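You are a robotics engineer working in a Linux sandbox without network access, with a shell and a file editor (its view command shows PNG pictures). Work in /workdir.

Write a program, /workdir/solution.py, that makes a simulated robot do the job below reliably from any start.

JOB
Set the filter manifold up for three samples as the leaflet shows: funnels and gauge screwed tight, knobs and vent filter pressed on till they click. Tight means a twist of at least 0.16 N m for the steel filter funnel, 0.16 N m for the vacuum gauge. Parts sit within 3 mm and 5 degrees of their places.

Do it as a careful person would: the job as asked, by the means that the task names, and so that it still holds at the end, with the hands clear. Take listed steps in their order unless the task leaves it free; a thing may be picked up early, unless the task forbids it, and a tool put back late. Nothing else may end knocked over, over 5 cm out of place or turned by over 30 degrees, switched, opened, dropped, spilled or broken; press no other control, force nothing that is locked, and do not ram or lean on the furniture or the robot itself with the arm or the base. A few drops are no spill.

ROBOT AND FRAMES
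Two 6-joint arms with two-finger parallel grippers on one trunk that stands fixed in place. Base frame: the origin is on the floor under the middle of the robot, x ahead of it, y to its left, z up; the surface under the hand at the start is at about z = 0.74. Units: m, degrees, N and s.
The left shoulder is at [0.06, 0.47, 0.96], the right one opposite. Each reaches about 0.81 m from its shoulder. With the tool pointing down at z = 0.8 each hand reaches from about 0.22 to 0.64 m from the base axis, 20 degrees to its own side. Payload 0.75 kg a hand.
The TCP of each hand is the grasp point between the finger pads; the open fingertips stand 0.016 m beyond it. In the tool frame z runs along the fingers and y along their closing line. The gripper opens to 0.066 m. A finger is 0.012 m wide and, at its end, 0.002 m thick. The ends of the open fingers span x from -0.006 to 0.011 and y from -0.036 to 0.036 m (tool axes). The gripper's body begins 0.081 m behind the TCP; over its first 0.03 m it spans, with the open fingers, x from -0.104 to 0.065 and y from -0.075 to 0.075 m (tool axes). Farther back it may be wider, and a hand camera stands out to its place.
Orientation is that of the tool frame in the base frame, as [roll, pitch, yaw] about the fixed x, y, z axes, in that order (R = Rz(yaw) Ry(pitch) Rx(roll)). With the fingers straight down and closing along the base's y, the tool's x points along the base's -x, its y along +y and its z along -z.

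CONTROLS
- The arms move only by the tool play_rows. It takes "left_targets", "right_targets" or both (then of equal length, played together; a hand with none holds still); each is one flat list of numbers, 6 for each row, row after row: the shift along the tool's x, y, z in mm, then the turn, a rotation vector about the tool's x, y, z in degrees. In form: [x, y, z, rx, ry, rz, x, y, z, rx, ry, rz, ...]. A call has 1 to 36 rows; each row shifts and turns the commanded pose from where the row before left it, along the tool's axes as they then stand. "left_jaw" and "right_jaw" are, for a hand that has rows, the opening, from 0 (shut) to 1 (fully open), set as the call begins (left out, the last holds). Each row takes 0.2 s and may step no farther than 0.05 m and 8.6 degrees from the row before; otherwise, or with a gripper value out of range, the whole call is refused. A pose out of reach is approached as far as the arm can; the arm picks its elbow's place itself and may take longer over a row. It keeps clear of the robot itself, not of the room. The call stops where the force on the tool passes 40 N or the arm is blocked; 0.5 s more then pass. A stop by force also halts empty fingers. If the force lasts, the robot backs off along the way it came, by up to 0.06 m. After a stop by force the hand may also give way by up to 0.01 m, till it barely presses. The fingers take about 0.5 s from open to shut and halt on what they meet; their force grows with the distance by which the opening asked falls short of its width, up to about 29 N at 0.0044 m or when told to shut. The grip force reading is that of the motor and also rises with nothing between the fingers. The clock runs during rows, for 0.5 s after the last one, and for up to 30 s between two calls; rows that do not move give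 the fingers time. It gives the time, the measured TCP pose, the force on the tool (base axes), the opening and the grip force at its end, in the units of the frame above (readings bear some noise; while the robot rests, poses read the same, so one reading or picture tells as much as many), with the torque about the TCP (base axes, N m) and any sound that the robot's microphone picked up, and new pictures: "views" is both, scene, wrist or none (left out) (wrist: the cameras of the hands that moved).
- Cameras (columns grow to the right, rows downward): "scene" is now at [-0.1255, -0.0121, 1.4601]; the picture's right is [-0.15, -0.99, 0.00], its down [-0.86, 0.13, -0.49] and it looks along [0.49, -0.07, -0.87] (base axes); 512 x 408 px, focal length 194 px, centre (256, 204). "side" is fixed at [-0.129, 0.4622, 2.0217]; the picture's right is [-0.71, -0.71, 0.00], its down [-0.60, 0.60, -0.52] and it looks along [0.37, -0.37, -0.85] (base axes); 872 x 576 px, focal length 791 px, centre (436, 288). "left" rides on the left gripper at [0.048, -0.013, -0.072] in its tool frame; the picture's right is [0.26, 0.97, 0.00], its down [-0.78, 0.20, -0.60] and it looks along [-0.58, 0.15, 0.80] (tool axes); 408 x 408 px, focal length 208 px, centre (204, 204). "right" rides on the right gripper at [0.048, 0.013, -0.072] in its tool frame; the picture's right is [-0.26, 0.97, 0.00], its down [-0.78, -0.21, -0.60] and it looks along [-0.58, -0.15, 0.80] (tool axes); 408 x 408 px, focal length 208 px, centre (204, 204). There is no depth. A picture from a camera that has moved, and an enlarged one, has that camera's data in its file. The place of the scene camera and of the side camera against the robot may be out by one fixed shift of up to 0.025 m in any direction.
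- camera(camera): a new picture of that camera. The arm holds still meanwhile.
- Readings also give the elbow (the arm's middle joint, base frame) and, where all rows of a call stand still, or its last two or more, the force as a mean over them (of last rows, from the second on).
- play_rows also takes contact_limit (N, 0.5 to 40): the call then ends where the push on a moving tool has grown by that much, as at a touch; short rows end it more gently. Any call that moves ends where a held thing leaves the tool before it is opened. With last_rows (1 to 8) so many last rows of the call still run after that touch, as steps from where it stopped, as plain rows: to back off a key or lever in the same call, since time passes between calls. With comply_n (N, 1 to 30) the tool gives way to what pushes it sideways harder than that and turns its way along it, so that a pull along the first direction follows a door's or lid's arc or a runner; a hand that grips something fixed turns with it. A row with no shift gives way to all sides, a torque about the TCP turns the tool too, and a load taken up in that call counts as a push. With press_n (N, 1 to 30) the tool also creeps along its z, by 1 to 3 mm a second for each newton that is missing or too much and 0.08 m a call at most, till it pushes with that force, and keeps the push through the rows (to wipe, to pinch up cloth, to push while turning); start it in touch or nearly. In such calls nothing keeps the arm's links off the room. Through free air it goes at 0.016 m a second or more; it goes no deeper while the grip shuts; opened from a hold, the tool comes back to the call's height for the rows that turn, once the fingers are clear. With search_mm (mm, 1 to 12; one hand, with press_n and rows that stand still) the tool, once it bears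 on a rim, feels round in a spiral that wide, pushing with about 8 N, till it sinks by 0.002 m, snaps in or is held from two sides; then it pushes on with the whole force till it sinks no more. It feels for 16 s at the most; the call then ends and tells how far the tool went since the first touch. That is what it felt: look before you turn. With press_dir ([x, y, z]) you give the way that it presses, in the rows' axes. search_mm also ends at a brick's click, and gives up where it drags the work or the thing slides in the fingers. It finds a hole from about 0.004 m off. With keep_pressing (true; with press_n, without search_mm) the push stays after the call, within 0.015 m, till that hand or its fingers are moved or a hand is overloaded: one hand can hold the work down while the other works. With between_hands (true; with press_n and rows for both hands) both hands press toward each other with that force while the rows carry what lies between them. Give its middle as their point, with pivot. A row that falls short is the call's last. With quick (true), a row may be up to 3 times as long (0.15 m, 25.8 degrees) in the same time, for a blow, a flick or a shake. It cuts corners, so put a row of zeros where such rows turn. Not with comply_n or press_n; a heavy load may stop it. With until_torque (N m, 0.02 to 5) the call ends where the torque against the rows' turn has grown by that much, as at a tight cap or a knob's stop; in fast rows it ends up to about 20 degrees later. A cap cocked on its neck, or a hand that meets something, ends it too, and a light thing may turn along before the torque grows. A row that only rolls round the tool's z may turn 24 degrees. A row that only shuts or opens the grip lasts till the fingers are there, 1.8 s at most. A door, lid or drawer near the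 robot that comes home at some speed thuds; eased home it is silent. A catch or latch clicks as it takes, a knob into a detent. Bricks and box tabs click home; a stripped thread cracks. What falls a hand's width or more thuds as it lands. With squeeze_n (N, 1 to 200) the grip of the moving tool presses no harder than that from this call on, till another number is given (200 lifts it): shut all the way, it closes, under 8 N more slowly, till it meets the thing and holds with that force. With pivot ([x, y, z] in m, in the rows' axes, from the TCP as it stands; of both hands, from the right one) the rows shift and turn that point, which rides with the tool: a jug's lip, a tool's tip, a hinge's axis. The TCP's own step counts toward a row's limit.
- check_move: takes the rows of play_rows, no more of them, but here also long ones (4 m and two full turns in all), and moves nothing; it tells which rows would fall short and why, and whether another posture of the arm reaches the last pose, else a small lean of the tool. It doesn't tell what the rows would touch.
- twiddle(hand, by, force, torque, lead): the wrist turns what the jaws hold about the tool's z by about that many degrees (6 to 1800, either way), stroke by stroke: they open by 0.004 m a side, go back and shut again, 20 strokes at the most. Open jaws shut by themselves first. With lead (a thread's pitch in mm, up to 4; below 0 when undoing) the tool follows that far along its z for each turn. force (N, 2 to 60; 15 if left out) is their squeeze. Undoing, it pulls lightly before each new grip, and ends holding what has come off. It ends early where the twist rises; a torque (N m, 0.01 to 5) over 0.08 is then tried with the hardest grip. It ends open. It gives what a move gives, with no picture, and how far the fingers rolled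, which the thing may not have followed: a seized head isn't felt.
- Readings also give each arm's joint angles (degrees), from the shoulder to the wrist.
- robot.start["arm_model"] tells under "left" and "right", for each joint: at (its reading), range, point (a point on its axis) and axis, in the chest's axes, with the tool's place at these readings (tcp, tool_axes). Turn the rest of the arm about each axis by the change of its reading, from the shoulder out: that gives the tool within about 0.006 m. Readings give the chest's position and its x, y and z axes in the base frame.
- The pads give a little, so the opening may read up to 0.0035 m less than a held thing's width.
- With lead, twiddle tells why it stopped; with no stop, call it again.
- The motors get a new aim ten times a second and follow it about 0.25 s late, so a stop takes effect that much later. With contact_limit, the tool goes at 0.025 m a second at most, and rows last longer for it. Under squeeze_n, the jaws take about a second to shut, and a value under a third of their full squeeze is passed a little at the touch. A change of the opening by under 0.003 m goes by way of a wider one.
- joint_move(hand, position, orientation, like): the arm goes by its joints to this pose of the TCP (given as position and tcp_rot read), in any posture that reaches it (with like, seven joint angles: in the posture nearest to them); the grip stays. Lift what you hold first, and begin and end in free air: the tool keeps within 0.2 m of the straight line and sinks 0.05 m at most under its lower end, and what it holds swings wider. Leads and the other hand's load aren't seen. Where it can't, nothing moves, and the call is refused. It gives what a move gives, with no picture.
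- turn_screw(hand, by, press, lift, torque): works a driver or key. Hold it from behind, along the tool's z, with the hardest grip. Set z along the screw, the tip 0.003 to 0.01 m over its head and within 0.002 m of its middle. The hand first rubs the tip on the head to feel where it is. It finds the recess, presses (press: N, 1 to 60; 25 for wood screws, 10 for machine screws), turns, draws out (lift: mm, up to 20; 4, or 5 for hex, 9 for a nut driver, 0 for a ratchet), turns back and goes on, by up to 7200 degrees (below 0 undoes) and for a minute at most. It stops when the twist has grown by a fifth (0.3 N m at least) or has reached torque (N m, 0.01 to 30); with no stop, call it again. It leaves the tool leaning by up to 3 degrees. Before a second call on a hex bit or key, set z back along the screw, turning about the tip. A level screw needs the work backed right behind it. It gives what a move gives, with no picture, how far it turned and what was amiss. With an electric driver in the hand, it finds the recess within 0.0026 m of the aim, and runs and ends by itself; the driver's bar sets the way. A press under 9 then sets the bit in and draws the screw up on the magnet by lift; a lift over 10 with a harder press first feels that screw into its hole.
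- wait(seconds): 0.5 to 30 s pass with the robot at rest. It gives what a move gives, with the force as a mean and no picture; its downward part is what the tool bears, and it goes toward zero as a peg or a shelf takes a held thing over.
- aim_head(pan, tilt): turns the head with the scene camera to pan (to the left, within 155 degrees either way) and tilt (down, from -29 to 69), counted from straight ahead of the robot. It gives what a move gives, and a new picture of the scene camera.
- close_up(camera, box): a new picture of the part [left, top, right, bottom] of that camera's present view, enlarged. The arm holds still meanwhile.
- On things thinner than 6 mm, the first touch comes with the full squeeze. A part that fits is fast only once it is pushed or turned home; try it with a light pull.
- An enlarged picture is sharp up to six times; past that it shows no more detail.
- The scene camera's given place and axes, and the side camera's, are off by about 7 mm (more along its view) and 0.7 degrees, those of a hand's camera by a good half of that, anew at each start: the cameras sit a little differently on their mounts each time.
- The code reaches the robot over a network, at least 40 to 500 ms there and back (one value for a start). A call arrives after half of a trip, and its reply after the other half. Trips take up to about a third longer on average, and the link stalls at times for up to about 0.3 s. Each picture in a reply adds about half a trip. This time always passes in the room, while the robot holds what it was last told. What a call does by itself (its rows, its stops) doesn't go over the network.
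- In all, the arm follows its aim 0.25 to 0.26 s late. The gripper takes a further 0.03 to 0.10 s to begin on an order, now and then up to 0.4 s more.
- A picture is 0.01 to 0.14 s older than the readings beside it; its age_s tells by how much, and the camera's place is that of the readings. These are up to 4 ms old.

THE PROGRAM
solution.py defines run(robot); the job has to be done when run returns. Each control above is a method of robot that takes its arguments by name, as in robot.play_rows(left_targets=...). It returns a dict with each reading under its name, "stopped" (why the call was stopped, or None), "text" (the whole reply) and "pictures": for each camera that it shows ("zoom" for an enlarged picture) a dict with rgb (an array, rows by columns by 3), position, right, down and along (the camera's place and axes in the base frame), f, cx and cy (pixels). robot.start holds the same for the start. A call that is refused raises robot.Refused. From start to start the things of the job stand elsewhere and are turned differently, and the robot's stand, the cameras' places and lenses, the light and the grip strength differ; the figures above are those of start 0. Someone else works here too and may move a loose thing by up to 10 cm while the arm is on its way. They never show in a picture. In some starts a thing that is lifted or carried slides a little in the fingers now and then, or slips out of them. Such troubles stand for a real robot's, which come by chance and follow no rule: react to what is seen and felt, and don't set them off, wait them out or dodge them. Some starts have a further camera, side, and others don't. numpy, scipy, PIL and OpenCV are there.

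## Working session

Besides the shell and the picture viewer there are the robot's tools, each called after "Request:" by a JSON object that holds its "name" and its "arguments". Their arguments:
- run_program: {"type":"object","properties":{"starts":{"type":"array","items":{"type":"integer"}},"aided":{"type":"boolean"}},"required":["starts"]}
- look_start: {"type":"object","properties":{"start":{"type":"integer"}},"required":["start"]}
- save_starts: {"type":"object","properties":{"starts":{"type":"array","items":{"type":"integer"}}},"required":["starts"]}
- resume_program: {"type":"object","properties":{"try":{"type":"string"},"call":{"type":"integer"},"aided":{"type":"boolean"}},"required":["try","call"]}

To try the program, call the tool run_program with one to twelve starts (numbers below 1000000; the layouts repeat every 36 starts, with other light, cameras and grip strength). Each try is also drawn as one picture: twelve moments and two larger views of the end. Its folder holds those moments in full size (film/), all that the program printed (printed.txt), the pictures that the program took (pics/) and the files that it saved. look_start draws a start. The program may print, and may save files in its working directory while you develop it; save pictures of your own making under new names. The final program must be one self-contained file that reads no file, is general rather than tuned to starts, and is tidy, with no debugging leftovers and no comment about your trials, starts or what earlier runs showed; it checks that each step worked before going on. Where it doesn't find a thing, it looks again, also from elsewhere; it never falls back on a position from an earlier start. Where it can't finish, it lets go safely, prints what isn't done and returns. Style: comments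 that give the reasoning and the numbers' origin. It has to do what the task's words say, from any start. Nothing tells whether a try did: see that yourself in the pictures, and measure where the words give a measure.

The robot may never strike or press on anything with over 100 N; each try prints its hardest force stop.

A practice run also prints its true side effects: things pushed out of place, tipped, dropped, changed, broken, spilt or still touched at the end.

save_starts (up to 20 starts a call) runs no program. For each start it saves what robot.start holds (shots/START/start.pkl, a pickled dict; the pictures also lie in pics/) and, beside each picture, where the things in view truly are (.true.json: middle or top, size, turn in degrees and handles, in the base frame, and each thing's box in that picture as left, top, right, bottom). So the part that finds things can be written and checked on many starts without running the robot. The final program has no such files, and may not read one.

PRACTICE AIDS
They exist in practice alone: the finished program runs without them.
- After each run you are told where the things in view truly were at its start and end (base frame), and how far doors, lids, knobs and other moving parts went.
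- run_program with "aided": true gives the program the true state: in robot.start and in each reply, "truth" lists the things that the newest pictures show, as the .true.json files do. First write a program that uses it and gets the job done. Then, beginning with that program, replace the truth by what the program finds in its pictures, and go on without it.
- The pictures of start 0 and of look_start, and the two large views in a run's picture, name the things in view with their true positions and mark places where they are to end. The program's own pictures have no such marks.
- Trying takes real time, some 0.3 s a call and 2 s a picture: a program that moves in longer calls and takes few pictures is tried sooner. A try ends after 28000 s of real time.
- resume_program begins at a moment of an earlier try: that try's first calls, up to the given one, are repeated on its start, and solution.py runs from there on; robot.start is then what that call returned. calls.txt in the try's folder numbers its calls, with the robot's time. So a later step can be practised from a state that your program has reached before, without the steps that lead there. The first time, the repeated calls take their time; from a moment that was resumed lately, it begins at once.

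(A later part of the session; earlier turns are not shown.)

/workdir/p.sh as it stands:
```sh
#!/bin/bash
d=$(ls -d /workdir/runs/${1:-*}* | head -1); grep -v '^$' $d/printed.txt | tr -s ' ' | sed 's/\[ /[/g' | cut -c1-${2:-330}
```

Request:
{"name": "run_program", "arguments": {"starts": [82,83,53,45,47,110,111,112,113,114,115,116], "aided": true}}

```text
start 82: the program ran to its end; ended at 122 s after 33 calls; force stops 0; side effects: none; picture: runs/022_start82/film.png
truly, at the start (base frame, m): steel filter support middle [0.284, 0.002, 0.746], turned 26.0 degrees; green membrane holder middle [0.285, -0.076, 0.745], turned 174.0 degrees; red seal ring middle [0.567, -0.32, 0.745], turned 115.0 degrees; funnel lid middle [0.558, -0.431, 0.753], turned 147.0 degrees; steel filter support middle [0.35, 0.212, 0.746], turned -11.0 degrees; green membrane holder middle [0.465, 0.022, 0.745], turned 109.0 degrees; red seal ring middle [0.29, -0.467, 0.745], turned -17.0 degrees; funnel lid middle [0.327, -0.823, 0.753], turned 94.0 degrees; steel filter support middle [0.33, 0.328, 0.746], turned -62.0 degrees; green membrane holder middle [0.614, 0.009, 0.745], turned -80.0 degrees; red seal ring middle [0.599, -0.623, 0.745], turned 122.0 degrees; funnel lid middle [0.504, -0.693, 0.753], turned -133.0 degrees; steel filter funnel middle [0.465, 0.099, 0.786], turned -90.0 degrees; yellow valve knob middle [0.514, -0.516, 0.749], turned -97.0 degrees; steel filter funnel middle [0.595, -0.112, 0.786], turned 8.0 degrees; yellow valve knob middle [0.25, -0.678, 0.749], turned -133.0 degrees
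truly, at the end (base frame, m): steel filter support middle [0.284, 0.002, 0.746], turned 26.0 degrees; green membrane holder middle [0.285, -0.076, 0.745], turned 174.0 degrees; red seal ring middle [0.567, -0.32, 0.745], turned 115.0 degrees; funnel lid middle [0.558, -0.431, 0.753], turned 147.0 degrees; steel filter support middle [0.35, 0.212, 0.746], turned -11.0 degrees; green membrane holder middle [0.465, 0.022, 0.745], turned 109.0 degrees; red seal ring middle [0.29, -0.467, 0.745], turned -17.0 degrees; funnel lid middle [0.327, -0.823, 0.753], turned 94.0 degrees; steel filter support middle [0.33, 0.328, 0.746], turned -62.0 degrees; green membrane holder middle [0.614, 0.009, 0.745], turned -80.0 degrees; red seal ring middle [0.599, -0.623, 0.745], turned 122.0 degrees; funnel lid middle [0.504, -0.693, 0.753], turned -133.0 degrees; steel filter funnel middle [0.465, 0.099, 0.786], turned -90.0 degrees; yellow valve knob middle [0.514, -0.516, 0.749], turned -97.0 degrees; steel filter funnel middle [0.595, -0.112, 0.786], turned 8.0 degrees; yellow valve knob middle [0.379, -0.155, 0.789], turned 93.0 degrees

start 83: the program ran to its end; ended at 123 s after 37 calls; force stops 0; side effects: none; picture: runs/022_start83/film.png
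truly, at the start (base frame, m): steel filter support middle [0.349, -0.074, 0.746], turned -22.0 degrees; green membrane holder middle [0.502, 0.129, 0.745], turned 17.0 degrees; red seal ring middle [0.544, -0.549, 0.745], turned -133.0 degrees; funnel lid middle [0.61, -0.378, 0.753], turned 117.0 degrees; steel filter support middle [0.362, 0.061, 0.746], turned -133.0 degrees; green membrane holder middle [0.661, 0.182, 0.745], turned -161.0 degrees; red seal ring middle [0.323, -0.451, 0.745], turned -52.0 degrees; funnel lid middle [0.402, -0.802, 0.753], turned -33.0 degrees; steel filter support middle [0.369, 0.181, 0.746], turned 30.0 degrees; green membrane holder middle [0.62, -0.06, 0.745], turned 118.0 degrees; red seal ring middle [0.337, -0.521, 0.745], turned -5.0 degrees; funnel lid middle [0.426, -0.609, 0.753], turned -113.0 degrees; steel filter funnel middle [0.458, 0.015, 0.786], turned -122.0 degrees; yellow valve knob middle [0.477, -0.758, 0.749], turned -38.0 degrees; steel filter funnel middle [0.588, 0.038, 0.786], turned -151.0 degrees; yellow valve knob middle [0.522, -0.683, 0.749], turned 176.0 degrees
truly, at the end (base frame, m): steel filter support middle [0.349, -0.074, 0.746], turned -22.0 degrees; green membrane holder middle [0.502, 0.129, 0.745], turned 17.0 degrees; red seal ring middle [0.544, -0.549, 0.745], turned -133.0 degrees; funnel lid middle [0.61, -0.378, 0.753], turned 117.0 degrees; steel filter support middle [0.362, 0.061, 0.746], turned -133.0 degrees; green membrane holder middle [0.661, 0.182, 0.745], turned -161.0 degrees; red seal ring middle [0.323, -0.451, 0.745], turned -52.0 degrees; funnel lid middle [0.402, -0.802, 0.753], turned -33.0 degrees; steel filter support middle [0.369, 0.181, 0.746],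 turned 30.0 degrees; green membrane holder middle [0.62, -0.06, 0.745], turned 118.0 degrees; red seal ring middle [0.337, -0.521, 0.745], turned -5.0 degrees; funnel lid middle [0.426, -0.609, 0.753], turned -113.0 degrees; steel filter funnel middle [0.458, 0.015, 0.786], turned -122.0 degrees; yellow valve knob middle [0.477, -0.758, 0.749], turned -38.0 degrees; steel filter funnel middle [0.588, 0.038, 0.786], turned -151.0 degrees; yellow valve knob middle [0.429, -0.155, 0.79], turned 25.0 degrees

start 53: the program ran to its end; ended at 223 s after 67 calls; force stops 0; side effects: none; picture: runs/022_start53/film.png
truly, at the start (base frame, m): steel filter support middle [0.367, -0.166, 0.746], turned 44.0 degrees; green membrane holder middle [0.48, 0.012, 0.745], turned 179.0 degrees; red seal ring middle [0.496, -0.641, 0.745], turned -17.0 degrees; funnel lid middle [0.61, -0.596, 0.753], turned 77.0 degrees; steel filter support middle [0.439, 0.21, 0.746], turned 120.0 degrees; green membrane holder middle [0.577, 0.146, 0.745], turned -100.0 degrees; red seal ring middle [0.316, -0.725, 0.745], turned 58.0 degrees; funnel lid middle [0.317, -0.633, 0.753], turned 128.0 degrees; steel filter support middle [0.4, 0.067, 0.746], turned 89.0 degrees; green membrane holder middle [0.321, -0.006, 0.745], turned 116.0 degrees; red seal ring middle [0.465, -0.81, 0.745], turned -33.0 degrees; funnel lid middle [0.377, -0.54, 0.753], turned 154.0 degrees; steel filter funnel middle [0.484, 0.113, 0.786], turned -23.0 degrees; yellow valve knob middle [0.586, -0.524, 0.749], turned -8.0 degrees; steel filter funnel middle [0.613, -0.106, 0.786], turned 13.0 degrees; yellow valve knob middle [0.498, -0.555, 0.749], turned 111.0 degrees
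truly, at the end (base frame, m): steel filter support middle [0.367, -0.166, 0.746], turned 44.0 degrees; green membrane holder middle [0.48, 0.012, 0.745], turned 179.0 degrees; red seal ring middle [0.496, -0.641, 0.745], turned -17.0 degrees; funnel lid middle [0.61, -0.596, 0.753], turned 77.0 degrees; steel filter support middle [0.439, 0.21, 0.746], turned 120.0 degrees; green membrane holder middle [0.577, 0.146, 0.745], turned -100.0 degrees; red seal ring middle [0.316, -0.725, 0.745], turned 58.0 degrees; funnel lid middle [0.317, -0.633, 0.753], turned 128.0 degrees; steel filter support middle [0.4, 0.067, 0.746], turned 89.0 degrees; green membrane holder middle [0.321, -0.006, 0.745], turned 116.0 degrees; red seal ring middle [0.465, -0.81, 0.745], turned -33.0 degrees; funnel lid middle [0.377, -0.54, 0.753], turned 154.0 degrees; steel filter funnel middle [0.484, 0.113, 0.786], turned -23.0 degrees; yellow valve knob middle [0.586, -0.524, 0.749], turned -8.0 degrees; steel filter funnel middle [0.613, -0.106, 0.786], turned 13.0 degrees; yellow valve knob middle [0.429, -0.155, 0.79], turned -24.0 degrees

start 45: the program ran to its end; ended at 119 s after 33 calls; force stops 0; side effects: none; picture: runs/022_start45/film.png
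truly, at the start (base frame, m): steel filter support middle [0.573, -0.047, 0.746], turned -5.0 degrees; green membrane holder middle [0.279, -0.257, 0.745], turned 146.0 degrees; red seal ring middle [0.423, -0.691, 0.745], turned -63.0 degrees; funnel lid middle [0.566, -0.298, 0.753], turned -34.0 degrees; steel filter support middle [0.336, 0.154, 0.746], turned 72.0 degrees; green membrane holder middle [0.603, 0.089, 0.745], turned 6.0 degrees; red seal ring middle [0.684, -0.637, 0.745], turned 6.0 degrees; funnel lid middle [0.514, -0.543, 0.753], turned 174.0 degrees; steel filter support middle [0.269, 0.133, 0.746], turned -84.0 degrees; green membrane holder middle [0.525, 0.231, 0.745], turned 11.0 degrees; red seal ring middle [0.38, -0.517, 0.745], turned 20.0 degrees; funnel lid middle [0.434, -0.786, 0.753], turned 20.0 degrees; steel filter funnel middle [0.352, 0.038, 0.786], turned -91.0 degrees; yellow valve knob middle [0.269, -0.578, 0.749], turned 27.0 degrees; steel filter funnel middle [0.477, 0.113, 0.786], turned -6.0 degrees; yellow valve knob middle [0.354, -0.705, 0.749], turned 88.0 degrees
truly, at the end (base frame, m): steel filter support middle [0.573, -0.047, 0.746], turned -5.0 degrees; green membrane holder middle [0.279, -0.257, 0.745], turned 146.0 degrees; red seal ring middle [0.423, -0.691, 0.745], turned -63.0 degrees; funnel lid middle [0.566, -0.298, 0.753], turned -34.0 degrees; steel filter support middle [0.336, 0.154, 0.746], turned 72.0 degrees; green membrane holder middle [0.603, 0.089, 0.745], turned 6.0 degrees; red seal ring middle [0.684, -0.637, 0.745], turned 6.0 degrees; funnel lid middle [0.514, -0.543, 0.753], turned 174.0 degrees; steel filter support middle [0.269, 0.133, 0.746], turned -84.0 degrees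; green membrane holder middle [0.525, 0.231, 0.745], turned 11.0 degrees; red seal ring middle [0.38, -0.517, 0.745], turned 20.0 degrees; funnel lid middle [0.434, -0.786, 0.753], turned 20.0 degrees; steel filter funnel middle [0.352, 0.038, 0.786], turned -91.0 degrees; yellow valve knob middle [0.269, -0.578, 0.749], turned 27.0 degrees; steel filter funnel middle [0.477, 0.113, 0.786], turned -6.0 degrees; yellow valve knob middle [0.354, -0.705, 0.749], turned 88.0 degrees

start 47: the program ran to its end; ended at 116 s after 31 calls; force stops 0; side effects: none; picture: runs/022_start47/film.png
truly, at the start (base frame, m): steel filter support middle [0.349, -0.074, 0.746], turned -22.0 degrees; green membrane holder middle [0.502, 0.129, 0.745], turned 17.0 degrees; red seal ring middle [0.544, -0.549, 0.745], turned -133.0 degrees; funnel lid middle [0.61, -0.378, 0.753], turned 117.0 degrees; steel filter support middle [0.362, 0.061, 0.746], turned -133.0 degrees; green membrane holder middle [0.661, 0.182, 0.745], turned -161.0 degrees; red seal ring middle [0.323, -0.451, 0.745], turned -52.0 degrees; funnel lid middle [0.402, -0.802, 0.753], turned -33.0 degrees; steel filter support middle [0.369, 0.181, 0.746], turned 30.0 degrees; green membrane holder middle [0.62, -0.06, 0.745], turned 118.0 degrees; red seal ring middle [0.337, -0.521, 0.745], turned -5.0 degrees; funnel lid middle [0.426, -0.609, 0.753], turned -113.0 degrees; steel filter funnel middle [0.458, 0.015, 0.786], turned -122.0 degrees; yellow valve knob middle [0.477, -0.758, 0.749], turned -38.0 degrees; steel filter funnel middle [0.588, 0.038, 0.786], turned -151.0 degrees; yellow valve knob middle [0.522, -0.683, 0.749], turned 176.0 degrees
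truly, at the end (base frame, m): steel filter support middle [0.349, -0.074, 0.746], turned -22.0 degrees; green membrane holder middle [0.502, 0.129, 0.745], turned 17.0 degrees; red seal ring middle [0.544, -0.549, 0.745], turned -133.0 degrees; funnel lid middle [0.61, -0.378, 0.753], turned 117.0 degrees; steel filter support middle [0.362, 0.061, 0.746], turned -133.0 degrees; green membrane holder middle [0.661, 0.182, 0.745], turned -161.0 degrees; red seal ring middle [0.323, -0.451, 0.745], turned -52.0 degrees; funnel lid middle [0.402, -0.802, 0.753], turned -33.0 degrees; steel filter support middle [0.369, 0.181, 0.746], turned 30.0 degrees; green membrane holder middle [0.62, -0.06, 0.745], turned 118.0 degrees; red seal ring middle [0.337, -0.521, 0.745], turned -5.0 degrees; funnel lid middle [0.426, -0.609, 0.753], turned -113.0 degrees; steel filter funnel middle [0.458, 0.015, 0.786], turned -122.0 degrees; yellow valve knob middle [0.477, -0.758, 0.749], turned -38.0 degrees; steel filter funnel middle [0.588, 0.038, 0.786], turned -151.0 degrees; yellow valve knob middle [0.429, -0.155, 0.789], turned -154.0 degrees

start 110: the program ran to its end; ended at 221 s after 67 calls; force stops 0; side effects: none; picture: runs/022_start110/film.png
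truly, at the start (base frame, m): steel filter support middle [0.274, 0.002, 0.746], turned -164.0 degrees; green membrane holder middle [0.562, -0.186, 0.745], turned 83.0 degrees; red seal ring middle [0.32, -0.532, 0.745], turned -37.0 degrees; funnel lid middle [0.59, -0.581, 0.753], turned 10.0 degrees; steel filter support middle [0.325, -0.125, 0.746], turned 97.0 degrees; green membrane holder middle [0.599, 0.049, 0.745], turned -32.0 degrees; red seal ring middle [0.416, -0.543, 0.745], turned -146.0 degrees; funnel lid middle [0.564, -0.366, 0.753], turned 157.0 degrees; steel filter support middle [0.323, 0.105, 0.746], turned -59.0 degrees; green membrane holder middle [0.378, 0.233, 0.745], turned 52.0 degrees; red seal ring middle [0.338, -0.742, 0.745], turned -161.0 degrees; funnel lid middle [0.34, -0.628, 0.753], turned -164.0 degrees; steel filter funnel middle [0.447, 0.054, 0.786], turned 81.0 degrees; yellow valve knob middle [0.508, -0.779, 0.749], turned 85.0 degrees; steel filter funnel middle [0.593, -0.064, 0.786], turned 141.0 degrees; yellow valve knob middle [0.318, -0.309, 0.749], turned 132.0 degrees
truly, at the end (base frame, m): steel filter support middle [0.274, 0.002, 0.746], turned -164.0 degrees; green membrane holder middle [0.562, -0.186, 0.745], turned 83.0 degrees; red seal ring middle [0.32, -0.532, 0.745], turned -37.0 degrees; funnel lid middle [0.59, -0.581, 0.753], turned 10.0 degrees; steel filter support middle [0.325, -0.125, 0.746], turned 97.0 degrees; green membrane holder middle [0.599, 0.049, 0.745], turned -32.0 degrees; red seal ring middle [0.416, -0.543, 0.745], turned -146.0 degrees; funnel lid middle [0.564, -0.366, 0.753], turned 157.0 degrees; steel filter support middle [0.323, 0.105, 0.746], turned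 -59.0 degrees; green membrane holder middle [0.378, 0.233, 0.745], turned 52.0 degrees; red seal ring middle [0.338, -0.742, 0.745], turned -161.0 degrees; funnel lid middle [0.34, -0.628, 0.753], turned -164.0 degrees; steel filter funnel middle [0.447, 0.054, 0.786], turned 81.0 degrees; yellow valve knob middle [0.379, -0.155, 0.79], turned -13.0 degrees; steel filter funnel middle [0.593, -0.064, 0.786], turned 141.0 degrees; yellow valve knob middle [0.318, -0.309, 0.749], turned 132.0 degrees

start 111: the program ran to its end; ended at 113 s after 33 calls; force stops 0; side effects: none; picture: runs/022_start111/film.png
truly, at the start (base frame, m): steel filter support middle [0.286, -0.119, 0.746], turned -68.0 degrees; green membrane holder middle [0.515, 0.178, 0.745], turned -1.0 degrees; red seal ring middle [0.291, -0.419, 0.745], turned 135.0 degrees; funnel lid middle [0.367, -0.594, 0.753], turned -17.0 degrees; steel filter support middle [0.35, 0.246, 0.746], turned 77.0 degrees; green membrane holder middle [0.312, 0.075, 0.745], turned -122.0 degrees; red seal ring middle [0.563, -0.593, 0.745], turned -139.0 degrees; funnel lid middle [0.562, -0.414, 0.753], turned 170.0 degrees; steel filter support middle [0.395, 0.056, 0.746], turned 20.0 degrees; green membrane holder middle [0.337, 0.333, 0.745], turned 71.0 degrees; red seal ring middle [0.281, -0.505, 0.745], turned 9.0 degrees; funnel lid middle [0.69, -0.496, 0.753], turned 65.0 degrees; steel filter funnel middle [0.567, -0.142, 0.786], turned -47.0 degrees; yellow valve knob middle [0.5, -0.499, 0.749], turned -128.0 degrees; steel filter funnel middle [0.567, 0.054, 0.786], turned -129.0 degrees; yellow valve knob middle [0.403, -0.758, 0.749], turned 103.0 degrees
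truly, at the end (base frame, m): steel filter support middle [0.286, -0.119, 0.746], turned -68.0 degrees; green membrane holder middle [0.515, 0.178, 0.745], turned -1.0 degrees; red seal ring middle [0.291, -0.419, 0.745], turned 135.0 degrees; funnel lid middle [0.367, -0.594, 0.753], turned -17.0 degrees; steel filter support middle [0.35, 0.246, 0.746], turned 77.0 degrees; green membrane holder middle [0.312, 0.075, 0.745], turned -122.0 degrees; red seal ring middle [0.563, -0.593, 0.745], turned -139.0 degrees; funnel lid middle [0.562, -0.414, 0.753], turned 170.0 degrees; steel filter support middle [0.395, 0.056, 0.746], turned 20.0 degrees; green membrane holder middle [0.337, 0.333, 0.745], turned 71.0 degrees; red seal ring middle [0.281, -0.505, 0.745], turned 9.0 degrees; funnel lid middle [0.69, -0.496, 0.753], turned 65.0 degrees; steel filter funnel middle [0.567, -0.142, 0.786], turned -47.0 degrees; yellow valve knob middle [0.5, -0.499, 0.749], turned -128.0 degrees; steel filter funnel middle [0.567, 0.054, 0.786], turned -129.0 degrees; yellow valve knob middle [0.379, -0.105, 0.789], turned -32.0 degrees

start 112: the program ran to its end; ended at 189 s after 48 calls; force stops 0; side effects: none; picture: runs/022_start112/film.png
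truly, at the start (base frame, m): steel filter support middle [0.244, 0.321, 0.746], turned -65.0 degrees; green membrane holder middle [0.32, 0.279, 0.745], turned -94.0 degrees; red seal ring middle [0.24, -0.304, 0.745], turned -42.0 degrees; funnel lid middle [0.342, -0.57, 0.753], turned -114.0 degrees; steel filter support middle [0.328, 0.049, 0.746], turned -101.0 degrees; green membrane holder middle [0.265, -0.049, 0.745], turned 88.0 degrees; red seal ring middle [0.423, -0.586, 0.745], turned -98.0 degrees; funnel lid middle [0.356, -0.678, 0.753], turned -150.0 degrees; steel filter support middle [0.345, 0.197, 0.746], turned 149.0 degrees; green membrane holder middle [0.411, 0.127, 0.745], turned -173.0 degrees; red seal ring middle [0.511, -0.588, 0.745], turned 112.0 degrees; funnel lid middle [0.278, -0.772, 0.753], turned 150.0 degrees; steel filter funnel middle [0.437, 0.313, 0.786], turned -131.0 degrees; yellow valve knob middle [0.279, -0.188, 0.749], turned -143.0 degrees; steel filter funnel middle [0.506, 0.086, 0.786], turned 40.0 degrees; yellow valve knob middle [0.535, -0.499, 0.749], turned 7.0 degrees
truly, at the end (base frame, m): steel filter support middle [0.244, 0.321, 0.746], turned -65.0 degrees; green membrane holder middle [0.32, 0.279, 0.745], turned -94.0 degrees; red seal ring middle [0.24, -0.304, 0.745], turned -42.0 degrees; funnel lid middle [0.342, -0.57, 0.753], turned -114.0 degrees; steel filter support middle [0.328, 0.049, 0.746], turned -101.0 degrees; green membrane holder middle [0.265, -0.049, 0.745], turned 88.0 degrees; red seal ring middle [0.423, -0.586, 0.745], turned -98.0 degrees; funnel lid middle [0.356, -0.678, 0.753], turned -150.0 degrees; steel filter support middle [0.345, 0.197, 0.746], turned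 149.0 degrees; green membrane holder middle [0.411, 0.127, 0.745], turned -173.0 degrees; red seal ring middle [0.511, -0.588, 0.745], turned 112.0 degrees; funnel lid middle [0.278, -0.772, 0.753], turned 150.0 degrees; steel filter funnel middle [0.437, 0.313, 0.786], turned -131.0 degrees; yellow valve knob middle [0.329, -0.155, 0.789], turned -8.0 degrees; steel filter funnel middle [0.506, 0.086, 0.786], turned 40.0 degrees; yellow valve knob middle [0.535, -0.499, 0.749], turned 7.0 degrees

start 113: the program ran to its end; ended at 126 s after 36 calls; force stops 0; side effects: none; picture: runs/022_start113/film.png
truly, at the start (base frame, m): steel filter support middle [0.369, 0.294, 0.746], turned -14.0 degrees; green membrane holder middle [0.617, -0.062, 0.745], turned 108.0 degrees; red seal ring middle [0.606, -0.373, 0.745], turned 131.0 degrees; funnel lid middle [0.533, -0.747, 0.753], turned 97.0 degrees; steel filter support middle [0.391, 0.135, 0.746], turned 143.0 degrees; green membrane holder middle [0.34, -0.128, 0.745], turned -132.0 degrees; red seal ring middle [0.615, -0.581, 0.745], turned -164.0 degrees; funnel lid middle [0.694, -0.73, 0.753], turned 90.0 degrees; steel filter support middle [0.344, -0.034, 0.746], turned 101.0 degrees; green membrane holder middle [0.535, 0.241, 0.745], turned 52.0 degrees; red seal ring middle [0.437, -0.672, 0.745], turned 169.0 degrees; funnel lid middle [0.377, -0.536, 0.753], turned 166.0 degrees; steel filter funnel middle [0.485, 0.016, 0.786], turned 11.0 degrees; yellow valve knob middle [0.35, -0.465, 0.749], turned 164.0 degrees; steel filter funnel middle [0.693, 0.124, 0.786], turned 91.0 degrees; yellow valve knob middle [0.353, -0.662, 0.749], turned -48.0 degrees
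truly, at the end (base frame, m): steel filter support middle [0.369, 0.294, 0.746], turned -14.0 degrees; green membrane holder middle [0.617, -0.062, 0.745], turned 108.0 degrees; red seal ring middle [0.606, -0.373, 0.745], turned 131.0 degrees; funnel lid middle [0.533, -0.747, 0.753], turned 97.0 degrees; steel filter support middle [0.391, 0.135, 0.746], turned 143.0 degrees; green membrane holder middle [0.34, -0.128, 0.745], turned -132.0 degrees; red seal ring middle [0.615, -0.581, 0.745], turned -164.0 degrees; funnel lid middle [0.694, -0.73, 0.753], turned 90.0 degrees; steel filter support middle [0.344, -0.034, 0.746], turned 101.0 degrees; green membrane holder middle [0.535, 0.241, 0.745], turned 52.0 degrees; red seal ring middle [0.437, -0.672, 0.745], turned 169.0 degrees; funnel lid middle [0.377, -0.536, 0.753], turned 166.0 degrees; steel filter funnel middle [0.485, 0.016, 0.786], turned 11.0 degrees; yellow valve knob middle [0.35, -0.465, 0.749], turned 164.0 degrees; steel filter funnel middle [0.693, 0.124, 0.786], turned 91.0 degrees; yellow valve knob middle [0.429, -0.155, 0.789], turned 166.0 degrees

start 114: the program ran to its end; ended at 121 s after 37 calls; force stops 0; side effects: none; picture: runs/022_start114/film.png
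truly, at the start (base frame, m): steel filter support middle [0.319, 0.126, 0.746], turned 180.0 degrees; green membrane holder middle [0.249, 0.234, 0.745], turned 124.0 degrees; red seal ring middle [0.293, -0.765, 0.745], turned -141.0 degrees; funnel lid middle [0.503, -0.414, 0.753], turned 106.0 degrees; steel filter support middle [0.326, 0.041, 0.746], turned -58.0 degrees; green membrane holder middle [0.518, 0.057, 0.745], turned -93.0 degrees; red seal ring middle [0.546, -0.541, 0.745], turned 175.0 degrees; funnel lid middle [0.348, -0.681, 0.753], turned 58.0 degrees; steel filter support middle [0.243, 0.126, 0.746], turned 108.0 degrees; green membrane holder middle [0.418, 0.1, 0.745], turned -118.0 degrees; red seal ring middle [0.596, -0.668, 0.745], turned -161.0 degrees; funnel lid middle [0.361, -0.546, 0.753], turned -118.0 degrees; steel filter funnel middle [0.554, -0.043, 0.786], turned -85.0 degrees; yellow valve knob middle [0.191, -0.743, 0.749], turned -70.0 degrees; steel filter funnel middle [0.254, -0.149, 0.786], turned -30.0 degrees; yellow valve knob middle [0.216, -0.569, 0.749], turned 59.0 degrees
truly, at the end (base frame, m): steel filter support middle [0.319, 0.126, 0.746], turned 180.0 degrees; green membrane holder middle [0.249, 0.234, 0.745], turned 124.0 degrees; red seal ring middle [0.293, -0.765, 0.745], turned -141.0 degrees; funnel lid middle [0.503, -0.414, 0.753], turned 106.0 degrees; steel filter support middle [0.326, 0.041, 0.746], turned -58.0 degrees; green membrane holder middle [0.518, 0.057, 0.745], turned -93.0 degrees; red seal ring middle [0.546, -0.541, 0.745], turned 175.0 degrees; funnel lid middle [0.348, -0.681, 0.753], turned 58.0 degrees; steel filter support middle [0.243, 0.126, 0.746], turned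 108.0 degrees; green membrane holder middle [0.418, 0.1, 0.745], turned -118.0 degrees; red seal ring middle [0.596, -0.668, 0.745], turned -161.0 degrees; funnel lid middle [0.361, -0.546, 0.753], turned -118.0 degrees; steel filter funnel middle [0.554, -0.043, 0.786], turned -85.0 degrees; yellow valve knob middle [0.329, -0.155, 0.789], turned 170.0 degrees; steel filter funnel middle [0.254, -0.149, 0.786], turned -30.0 degrees; yellow valve knob middle [0.216, -0.569, 0.749], turned 59.0 degrees

start 115: the program ran to its end; ended at 111 s after 36 calls; force stops 0; side effects: none; picture: runs/022_start115/film.png
truly, at the start (base frame, m): steel filter support middle [0.318, 0.193, 0.746], turned 14.0 degrees; green membrane holder middle [0.293, -0.156, 0.745], turned 105.0 degrees; red seal ring middle [0.319, -0.435, 0.745], turned -118.0 degrees; funnel lid middle [0.407, -0.623, 0.753], turned -112.0 degrees; steel filter support middle [0.469, 0.133, 0.746], turned 60.0 degrees; green membrane holder middle [0.565, -0.161, 0.745], turned 16.0 degrees; red seal ring middle [0.62, -0.47, 0.745], turned 114.0 degrees; funnel lid middle [0.595, -0.313, 0.753], turned -146.0 degrees; steel filter support middle [0.282, 0.061, 0.746], turned -92.0 degrees; green membrane holder middle [0.467, 0.219, 0.745], turned 38.0 degrees; red seal ring middle [0.516, -0.555, 0.745], turned 26.0 degrees; funnel lid middle [0.385, -0.723, 0.753], turned 53.0 degrees; steel filter funnel middle [0.564, 0.109, 0.786], turned 114.0 degrees; yellow valve knob middle [0.635, -0.64, 0.749], turned -48.0 degrees; steel filter funnel middle [0.556, 0.216, 0.786], turned -11.0 degrees; yellow valve knob middle [0.261, -0.553, 0.749], turned -166.0 degrees
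truly, at the end (base frame, m): steel filter support middle [0.318, 0.193, 0.746], turned 14.0 degrees; green membrane holder middle [0.293, -0.156, 0.745], turned 105.0 degrees; red seal ring middle [0.319, -0.435, 0.745], turned -118.0 degrees; funnel lid middle [0.407, -0.623, 0.753], turned -112.0 degrees; steel filter support middle [0.469, 0.133, 0.746], turned 60.0 degrees; green membrane holder middle [0.565, -0.161, 0.745], turned 16.0 degrees; red seal ring middle [0.62, -0.47, 0.745], turned 114.0 degrees; funnel lid middle [0.595, -0.313, 0.753], turned -146.0 degrees; steel filter support middle [0.282, 0.061, 0.746], turned -92.0 degrees; green membrane holder middle [0.467, 0.219, 0.745], turned 38.0 degrees; red seal ring middle [0.516, -0.555, 0.745], turned 26.0 degrees; funnel lid middle [0.385, -0.723, 0.753], turned 53.0 degrees; steel filter funnel middle [0.564, 0.109, 0.786], turned 114.0 degrees; yellow valve knob middle [0.635, -0.64, 0.749], turned -48.0 degrees; steel filter funnel middle [0.556, 0.216, 0.786], turned -11.0 degrees; yellow valve knob middle [0.261, -0.553, 0.749], turned -166.0 degrees

start 116: the program ran to its end; ended at 122 s after 34 calls; force stops 0; side effects: none; picture: runs/022_start116/film.png
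truly, at the start (base frame, m): steel filter support middle [0.484, 0.137, 0.746], turned -145.0 degrees; green membrane holder middle [0.396, 0.272, 0.745], turned 102.0 degrees; red seal ring middle [0.294, -0.432, 0.745], turned -43.0 degrees; funnel lid middle [0.499, -0.808, 0.753], turned -32.0 degrees; steel filter support middle [0.288, -0.019, 0.746], turned 7.0 degrees; green membrane holder middle [0.558, 0.063, 0.745], turned 14.0 degrees; red seal ring middle [0.506, -0.58, 0.745], turned -66.0 degrees; funnel lid middle [0.359, -0.637, 0.753], turned -77.0 degrees; steel filter support middle [0.526, 0.219, 0.746], turned 52.0 degrees; green membrane holder middle [0.255, 0.095, 0.745], turned 113.0 degrees; red seal ring middle [0.299, -0.78, 0.745], turned 152.0 degrees; funnel lid middle [0.686, -0.609, 0.753], turned 130.0 degrees; steel filter funnel middle [0.345, 0.119, 0.786], turned 177.0 degrees; yellow valve knob middle [0.279, -0.535, 0.749], turned -40.0 degrees; steel filter funnel middle [0.615, -0.067, 0.786], turned 17.0 degrees; yellow valve knob middle [0.408, -0.744, 0.749], turned -121.0 degrees
truly, at the end (base frame, m): steel filter support middle [0.484, 0.137, 0.746], turned -145.0 degrees; green membrane holder middle [0.396, 0.272, 0.745], turned 102.0 degrees; red seal ring middle [0.294, -0.432, 0.745], turned -43.0 degrees; funnel lid middle [0.499, -0.808, 0.753], turned -32.0 degrees; steel filter support middle [0.288, -0.019, 0.746], turned 7.0 degrees; green membrane holder middle [0.558, 0.063, 0.745], turned 14.0 degrees; red seal ring middle [0.506, -0.58, 0.745], turned -66.0 degrees; funnel lid middle [0.359, -0.637, 0.753], turned -77.0 degrees; steel filter support middle [0.526, 0.219, 0.746], turned 52.0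 degrees; green membrane holder middle [0.255, 0.095, 0.745], turned 113.0 degrees; red seal ring middle [0.299, -0.78, 0.745], turned 152.0 degrees; funnel lid middle [0.686, -0.609, 0.753], turned 130.0 degrees; steel filter funnel middle [0.345, 0.119, 0.786], turned 177.0 degrees; yellow valve knob middle [0.279, -0.535, 0.749], turned -40.0 degrees; steel filter funnel middle [0.615, -0.067, 0.786], turned 17.0 degrees; yellow valve knob middle [0.379, -0.155, 0.79], turned 89.0 degrees
```

```bash
cd /workdir; ./p.sh 022_start82 | tail -20; cat dev/harness.py; cat dev/e8.py; cat build.sh; wc src/*
```

```text
CRASH
Traceback (most recent call last):
 File "solution.py", line 1979, in _assemble
 try: _asm(job)
 ~~~~^^^^^
 File "solution.py", line 1420, in assemble
 self.install(seat)
 ~~~~~~~~~~~~^^^^^^
 File "solution.py", line 1965, in new
 fn(*a,**k);return old(*a,**k)
 ~~~^^^^^^^^
 File "solution.py", line 1456, in install
 self.press_home(arm, seat)
 ~~~~~~~~~~~~~~~^^^^^^^^^^^
 File "solution.py", line 1940, in new
 r=old(*a,**k);fn(r,*a,**k);return r
TypeError: Job.press_home() takes 2 positional arguments but 3 were given
Giving up: Job.press_home() takes 2 positional arguments but 3 were given.
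Not fitted: 3 x valve knob, 1 x vacuum gauge, 1 x vent filter, 3 x filter support, 3 x membrane holder, 3 x seal ring, 3 x funnel, 3 x funnel lid
real 299 cpu 51 robot 121.9 calls 33

import pickle,traceback,time as _time,sys
np.set_printoptions(precision=1,suppress=True,linewidth=200)
U=np.array([1e3,1e3,1e3,57.3,57.3,57.3]);I=np.eye(4)
LOG=[];DATA=[];KINDS=(KNOB, GAUGE, VENT, SUPPORT, HOLDER, RING, FUNNEL, LID)
class Spy:
    def __init__(s,robot): s._r=robot;s.start=robot.start;s.Refused=robot.Refused;s.n=0;s.t=0;s.truth=None
    def __getattr__(s,name):
        if name.startswith('_'): raise AttributeError(name)
        def call(**kw):
            r=getattr(s._r,name)(**kw);s.n+=1;s.t=r.get('t',s.t);s.truth=r.get('truth')
            LOG.append((name,kw,{k:v for k,v in r.items() if k!='pictures'}))
            odd=[l for l in r['text'].split('\n') if not l.startswith(('t:','left_','right_','chest','head','right joints','left joints','stops so far','force stops so far'))]
            if name not in('camera','close_up','aim_head') and (odd or r['stopped']): print('   #%d t=%.0f %s:'%(s.n,s.t,name),r['stopped'] and 'STOP','|'.join(odd)[:400])
            return r
        return call
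_run=run
def run(robot):
    global SPY
    SPY=Spy(robot);t0=_time.time()
    try: experiment(SPY)
    except BaseException: print('CRASH');traceback.print_exc(file=sys.stdout)
    print('real',round(_time.time()-t0),'cpu',round(_time.process_time()),'robot',SPY.t,'calls',SPY.n)
    pickle.dump((LOG,DATA),open('log.pkl','wb'))
    print('\n'*3000)
def short(k): return 'vent' if k is VENT else k.name.split()[-1]
_fit=fit
def fit(view,things,guess,cov,screens=(),tries=0):
    f=_fit(view,things,guess,cov,screens,tries)
    who=sys._getframe(1).f_code.co_name
    if who in('standing','fallen','follow_manifold','find_manifold','<listcomp>'): return f
    if who=='sight': who=sys._getframe(2).f_code.co_name
    if who=='look' and sys._getframe(2).f_code.co_name=='sight_seat': who='inspect' if tries<10 else 'perched'
    name=next((short(k) for k in KINDS if k.shape is things[0][0]),'')
    d=to_step(inv(guess)@f.T)*U
    print('   #%d fit %s %s sh %.2f n %d sur %.1f'%(SPY.n,who,name,f.share,f.count,f.surprise),d.round(1))
    DATA.append(('fit',SPY.n,who,name,guess,cov,tuple(f)))
    if not hasattr(view,'im'): view.im=cv2.resize(view.rgb[:,:,::-1],None,fx=2,fy=2,interpolation=cv2.INTER_CUBIC);view.k=0;view.n=SPY.n
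    p,w=outline(view,things,f.T,screens)
    if len(p):
        at,n=view.trace(f.T,p,w)
        for a,k in zip(at,view.edge_offsets(at,n,2)): cv2.circle(view.im,tuple(np.rint(((a+.5)*2-.5)*16).astype(int)),16,(0,255,0) if abs(k)<.8 else (255,0,255),-1,cv2.LINE_8,4)
    view.k+=1;cv2.putText(view.im,'%s %s %.2f'%(who,name,f.share),(150,30*view.k),0,.9,(0,255,255),2)
    cv2.imwrite('f%04d.jpg'%view.n,view.im)
    return f
def say(job,arm,tag,seat=None):
    r=arm.reply;s=arm.side
    print('#%d t=%.0f %s'%(SPY.n,SPY.t,tag),'off %s lean %.1f'%(job.offset(arm,seat)*1e3,lean(arm.tool@arm.held)) if seat else arm.tool[:3,3]*1e3,'w %.1f g %.0f'%(arm.opening*1e3,r[s+'_grasp_force']),'F',r[s+'_wrist_force'],'tw %.2f'%arm.twist)
def true_near(p,n=1):
    for t in sorted(SPY.truth or [],key=lambda t:norm(t['centre']-p))[:n]: print('   TRUE',t['name'],t['centre'],'tilt',t['tilt'],'yaw',t['yaw'],t['foot_top_z'])
def after(cls,name,fn):
    old=getattr(cls,name)
    def new(*a,**k):
        r=old(*a,**k);fn(r,*a,**k);return r
    setattr(cls,name,new)
def save(job,name):
    b=job.bench;S=SEATS
    pickle.dump(dict(arms=[{k:v for k,v in a.__dict__.items() if k not in('robot','reply','load','grip','last_view')}|dict(load=a.load and KINDS.index(a.load.kind)) for a in job.arms],
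      bench={k:v for k,v in b.__dict__.items() if k not in('robot','loose','filled','overview','unchecked','looks','found')},ov={k:getattr(b.overview,k) for k in('f','centre','size','told')},
      loose=[(KINDS.index(p.kind),p.pose) for p in b.loose],filled=[next(i for i,s in enumerate(S) if s.kind is f.kind and np.allclose(s.pose[:2],f.pose[:2])) for f in b.filled]),open(name+'.pkl','wb'))
def restore(robot,blob):
    import base64,zlib
    d=pickle.loads(zlib.decompress(base64.b64decode(blob)));job=Job(robot);S=SEATS
    for a,s in zip(job.arms,d['arms']):
        a.__dict__.update(s);a.load=None if s['load'] is None else Part(KINDS[s['load']],I)
    b=job.bench;b.__dict__.update(d['bench']);b.overview=View.__new__(View);b.overview.__dict__.update(d['ov'])
    b.loose=[Part(KINDS[k],T) for k,T in d['loose']];b.filled=[S[i] for i in d['filled']]
    return job
after(Job,'plan',lambda r,job,kind,puts:print('#%d t=%.0f PLAN %s cost %.1f %s%d yaw %d->%d'%(SPY.n,SPY.t,short(kind),r[0],r[1].arm.side[0].upper(),r[1].tilt,r[1].yaw,r[2].yaw),r[4].pose[:2,3]*1e3,'' if r[3] is None else 'via %s'%(r[3][:2,3]*1e3),'\n   FALLEN %.0f -> %.0f'%(lean(r[4].pose),lean(r[3])) if r[4].fallen else ''))
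after(Job,'lower',lambda r,job,arm,seat,yaw:say(job,arm,'LOWERED '+short(seat.kind),seat))
after(Job,'press_home',lambda r,job,arm,seat:say(job,arm,'PRESSED '+arm.heard,seat))
after(Job,'best_view',lambda r,*a:print('   PLAN view yaw %d cost %.1f'%(r.yaw,r.cost)))
after(Bench,'take_stock',lambda r,*a:r and print('#%d missing'%SPY.n,[short(k) for k in r.elements()]))
after(Job,'screw_home',lambda r,job,arm,seat,grip,begun:say(job,arm,'SCREWED',seat))

def before(cls,name,fn):
    old=getattr(cls,name)
    def new(*a,**k):
        fn(*a,**k);return old(*a,**k)
    setattr(cls,name,new)
def _clear(job):
    e=sys.exc_info()[1]
    if e: print('#%d t=%.0f CLEAR'%(SPY.n,SPY.t),[(a.side[0],(a.tool[:3,3]*1e3).round().tolist(),round(a.opening*1e3,1)) for a in job.arms if a.load])
before(Job,'clear_hands',_clear)
def _tilted(*a):
    SPY.camera(camera='scene')
    for t in SPY.truth or []:
        if t['tilt']>4: print('   TILTED',t['name'],t['centre'],t['tilt'])
before(Job,'survey',_tilted)
before(Job,'install',lambda job,seat:save(job,'s%04d'%SPY.n))
_asm=Job.assemble
def _assemble(job):
    try: _asm(job)
    except Trouble: raise
    except Exception: print('CRASH');traceback.print_exc(file=sys.stdout);raise
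Job.assemble=_assemble
_paint=paint_share
def paint_share(view,kind,T,screens):
    r=_paint(view,kind,T,screens)
    if sys._getframe(1).f_code.co_name=='sight_seat': print('   fit paint',short(kind),r);DATA.append(('paint',SPY.n,short(kind),r))
    return r
def experiment(robot):
    _run(robot);_tilted()
#!/bin/bash
# ./build.sh dev/eX.py  -> experiment ; ./build.sh -> final
cd /workdir
if [ -n "$1" ]; then cat src/*.py dev/harness.py "$@" > solution.py; else cat src/*.py > solution.py; fi
python -c "import ast;ast.parse(open('solution.py').read())" && (python -m pyflakes solution.py 2>/dev/null; true)
   36   231  1379 src/00_head.py
   77   255  1962 src/10_geometry.py
  110   699  4989 src/20_shapes.py
  194  1355  9816 src/30_vision.py
   95   804  5474 src/40_things.py
  194  1389 10245 src/45_finding.py
  288  1791 13581 src/50_arm.py
  176  1065  8771 src/60_bench.py
  219  1628 10422 src/65_plan.py
  485  2768 23699 src/70_job.py
   12    55   479 src/90_run.py
 1886 12040 90817 total
```

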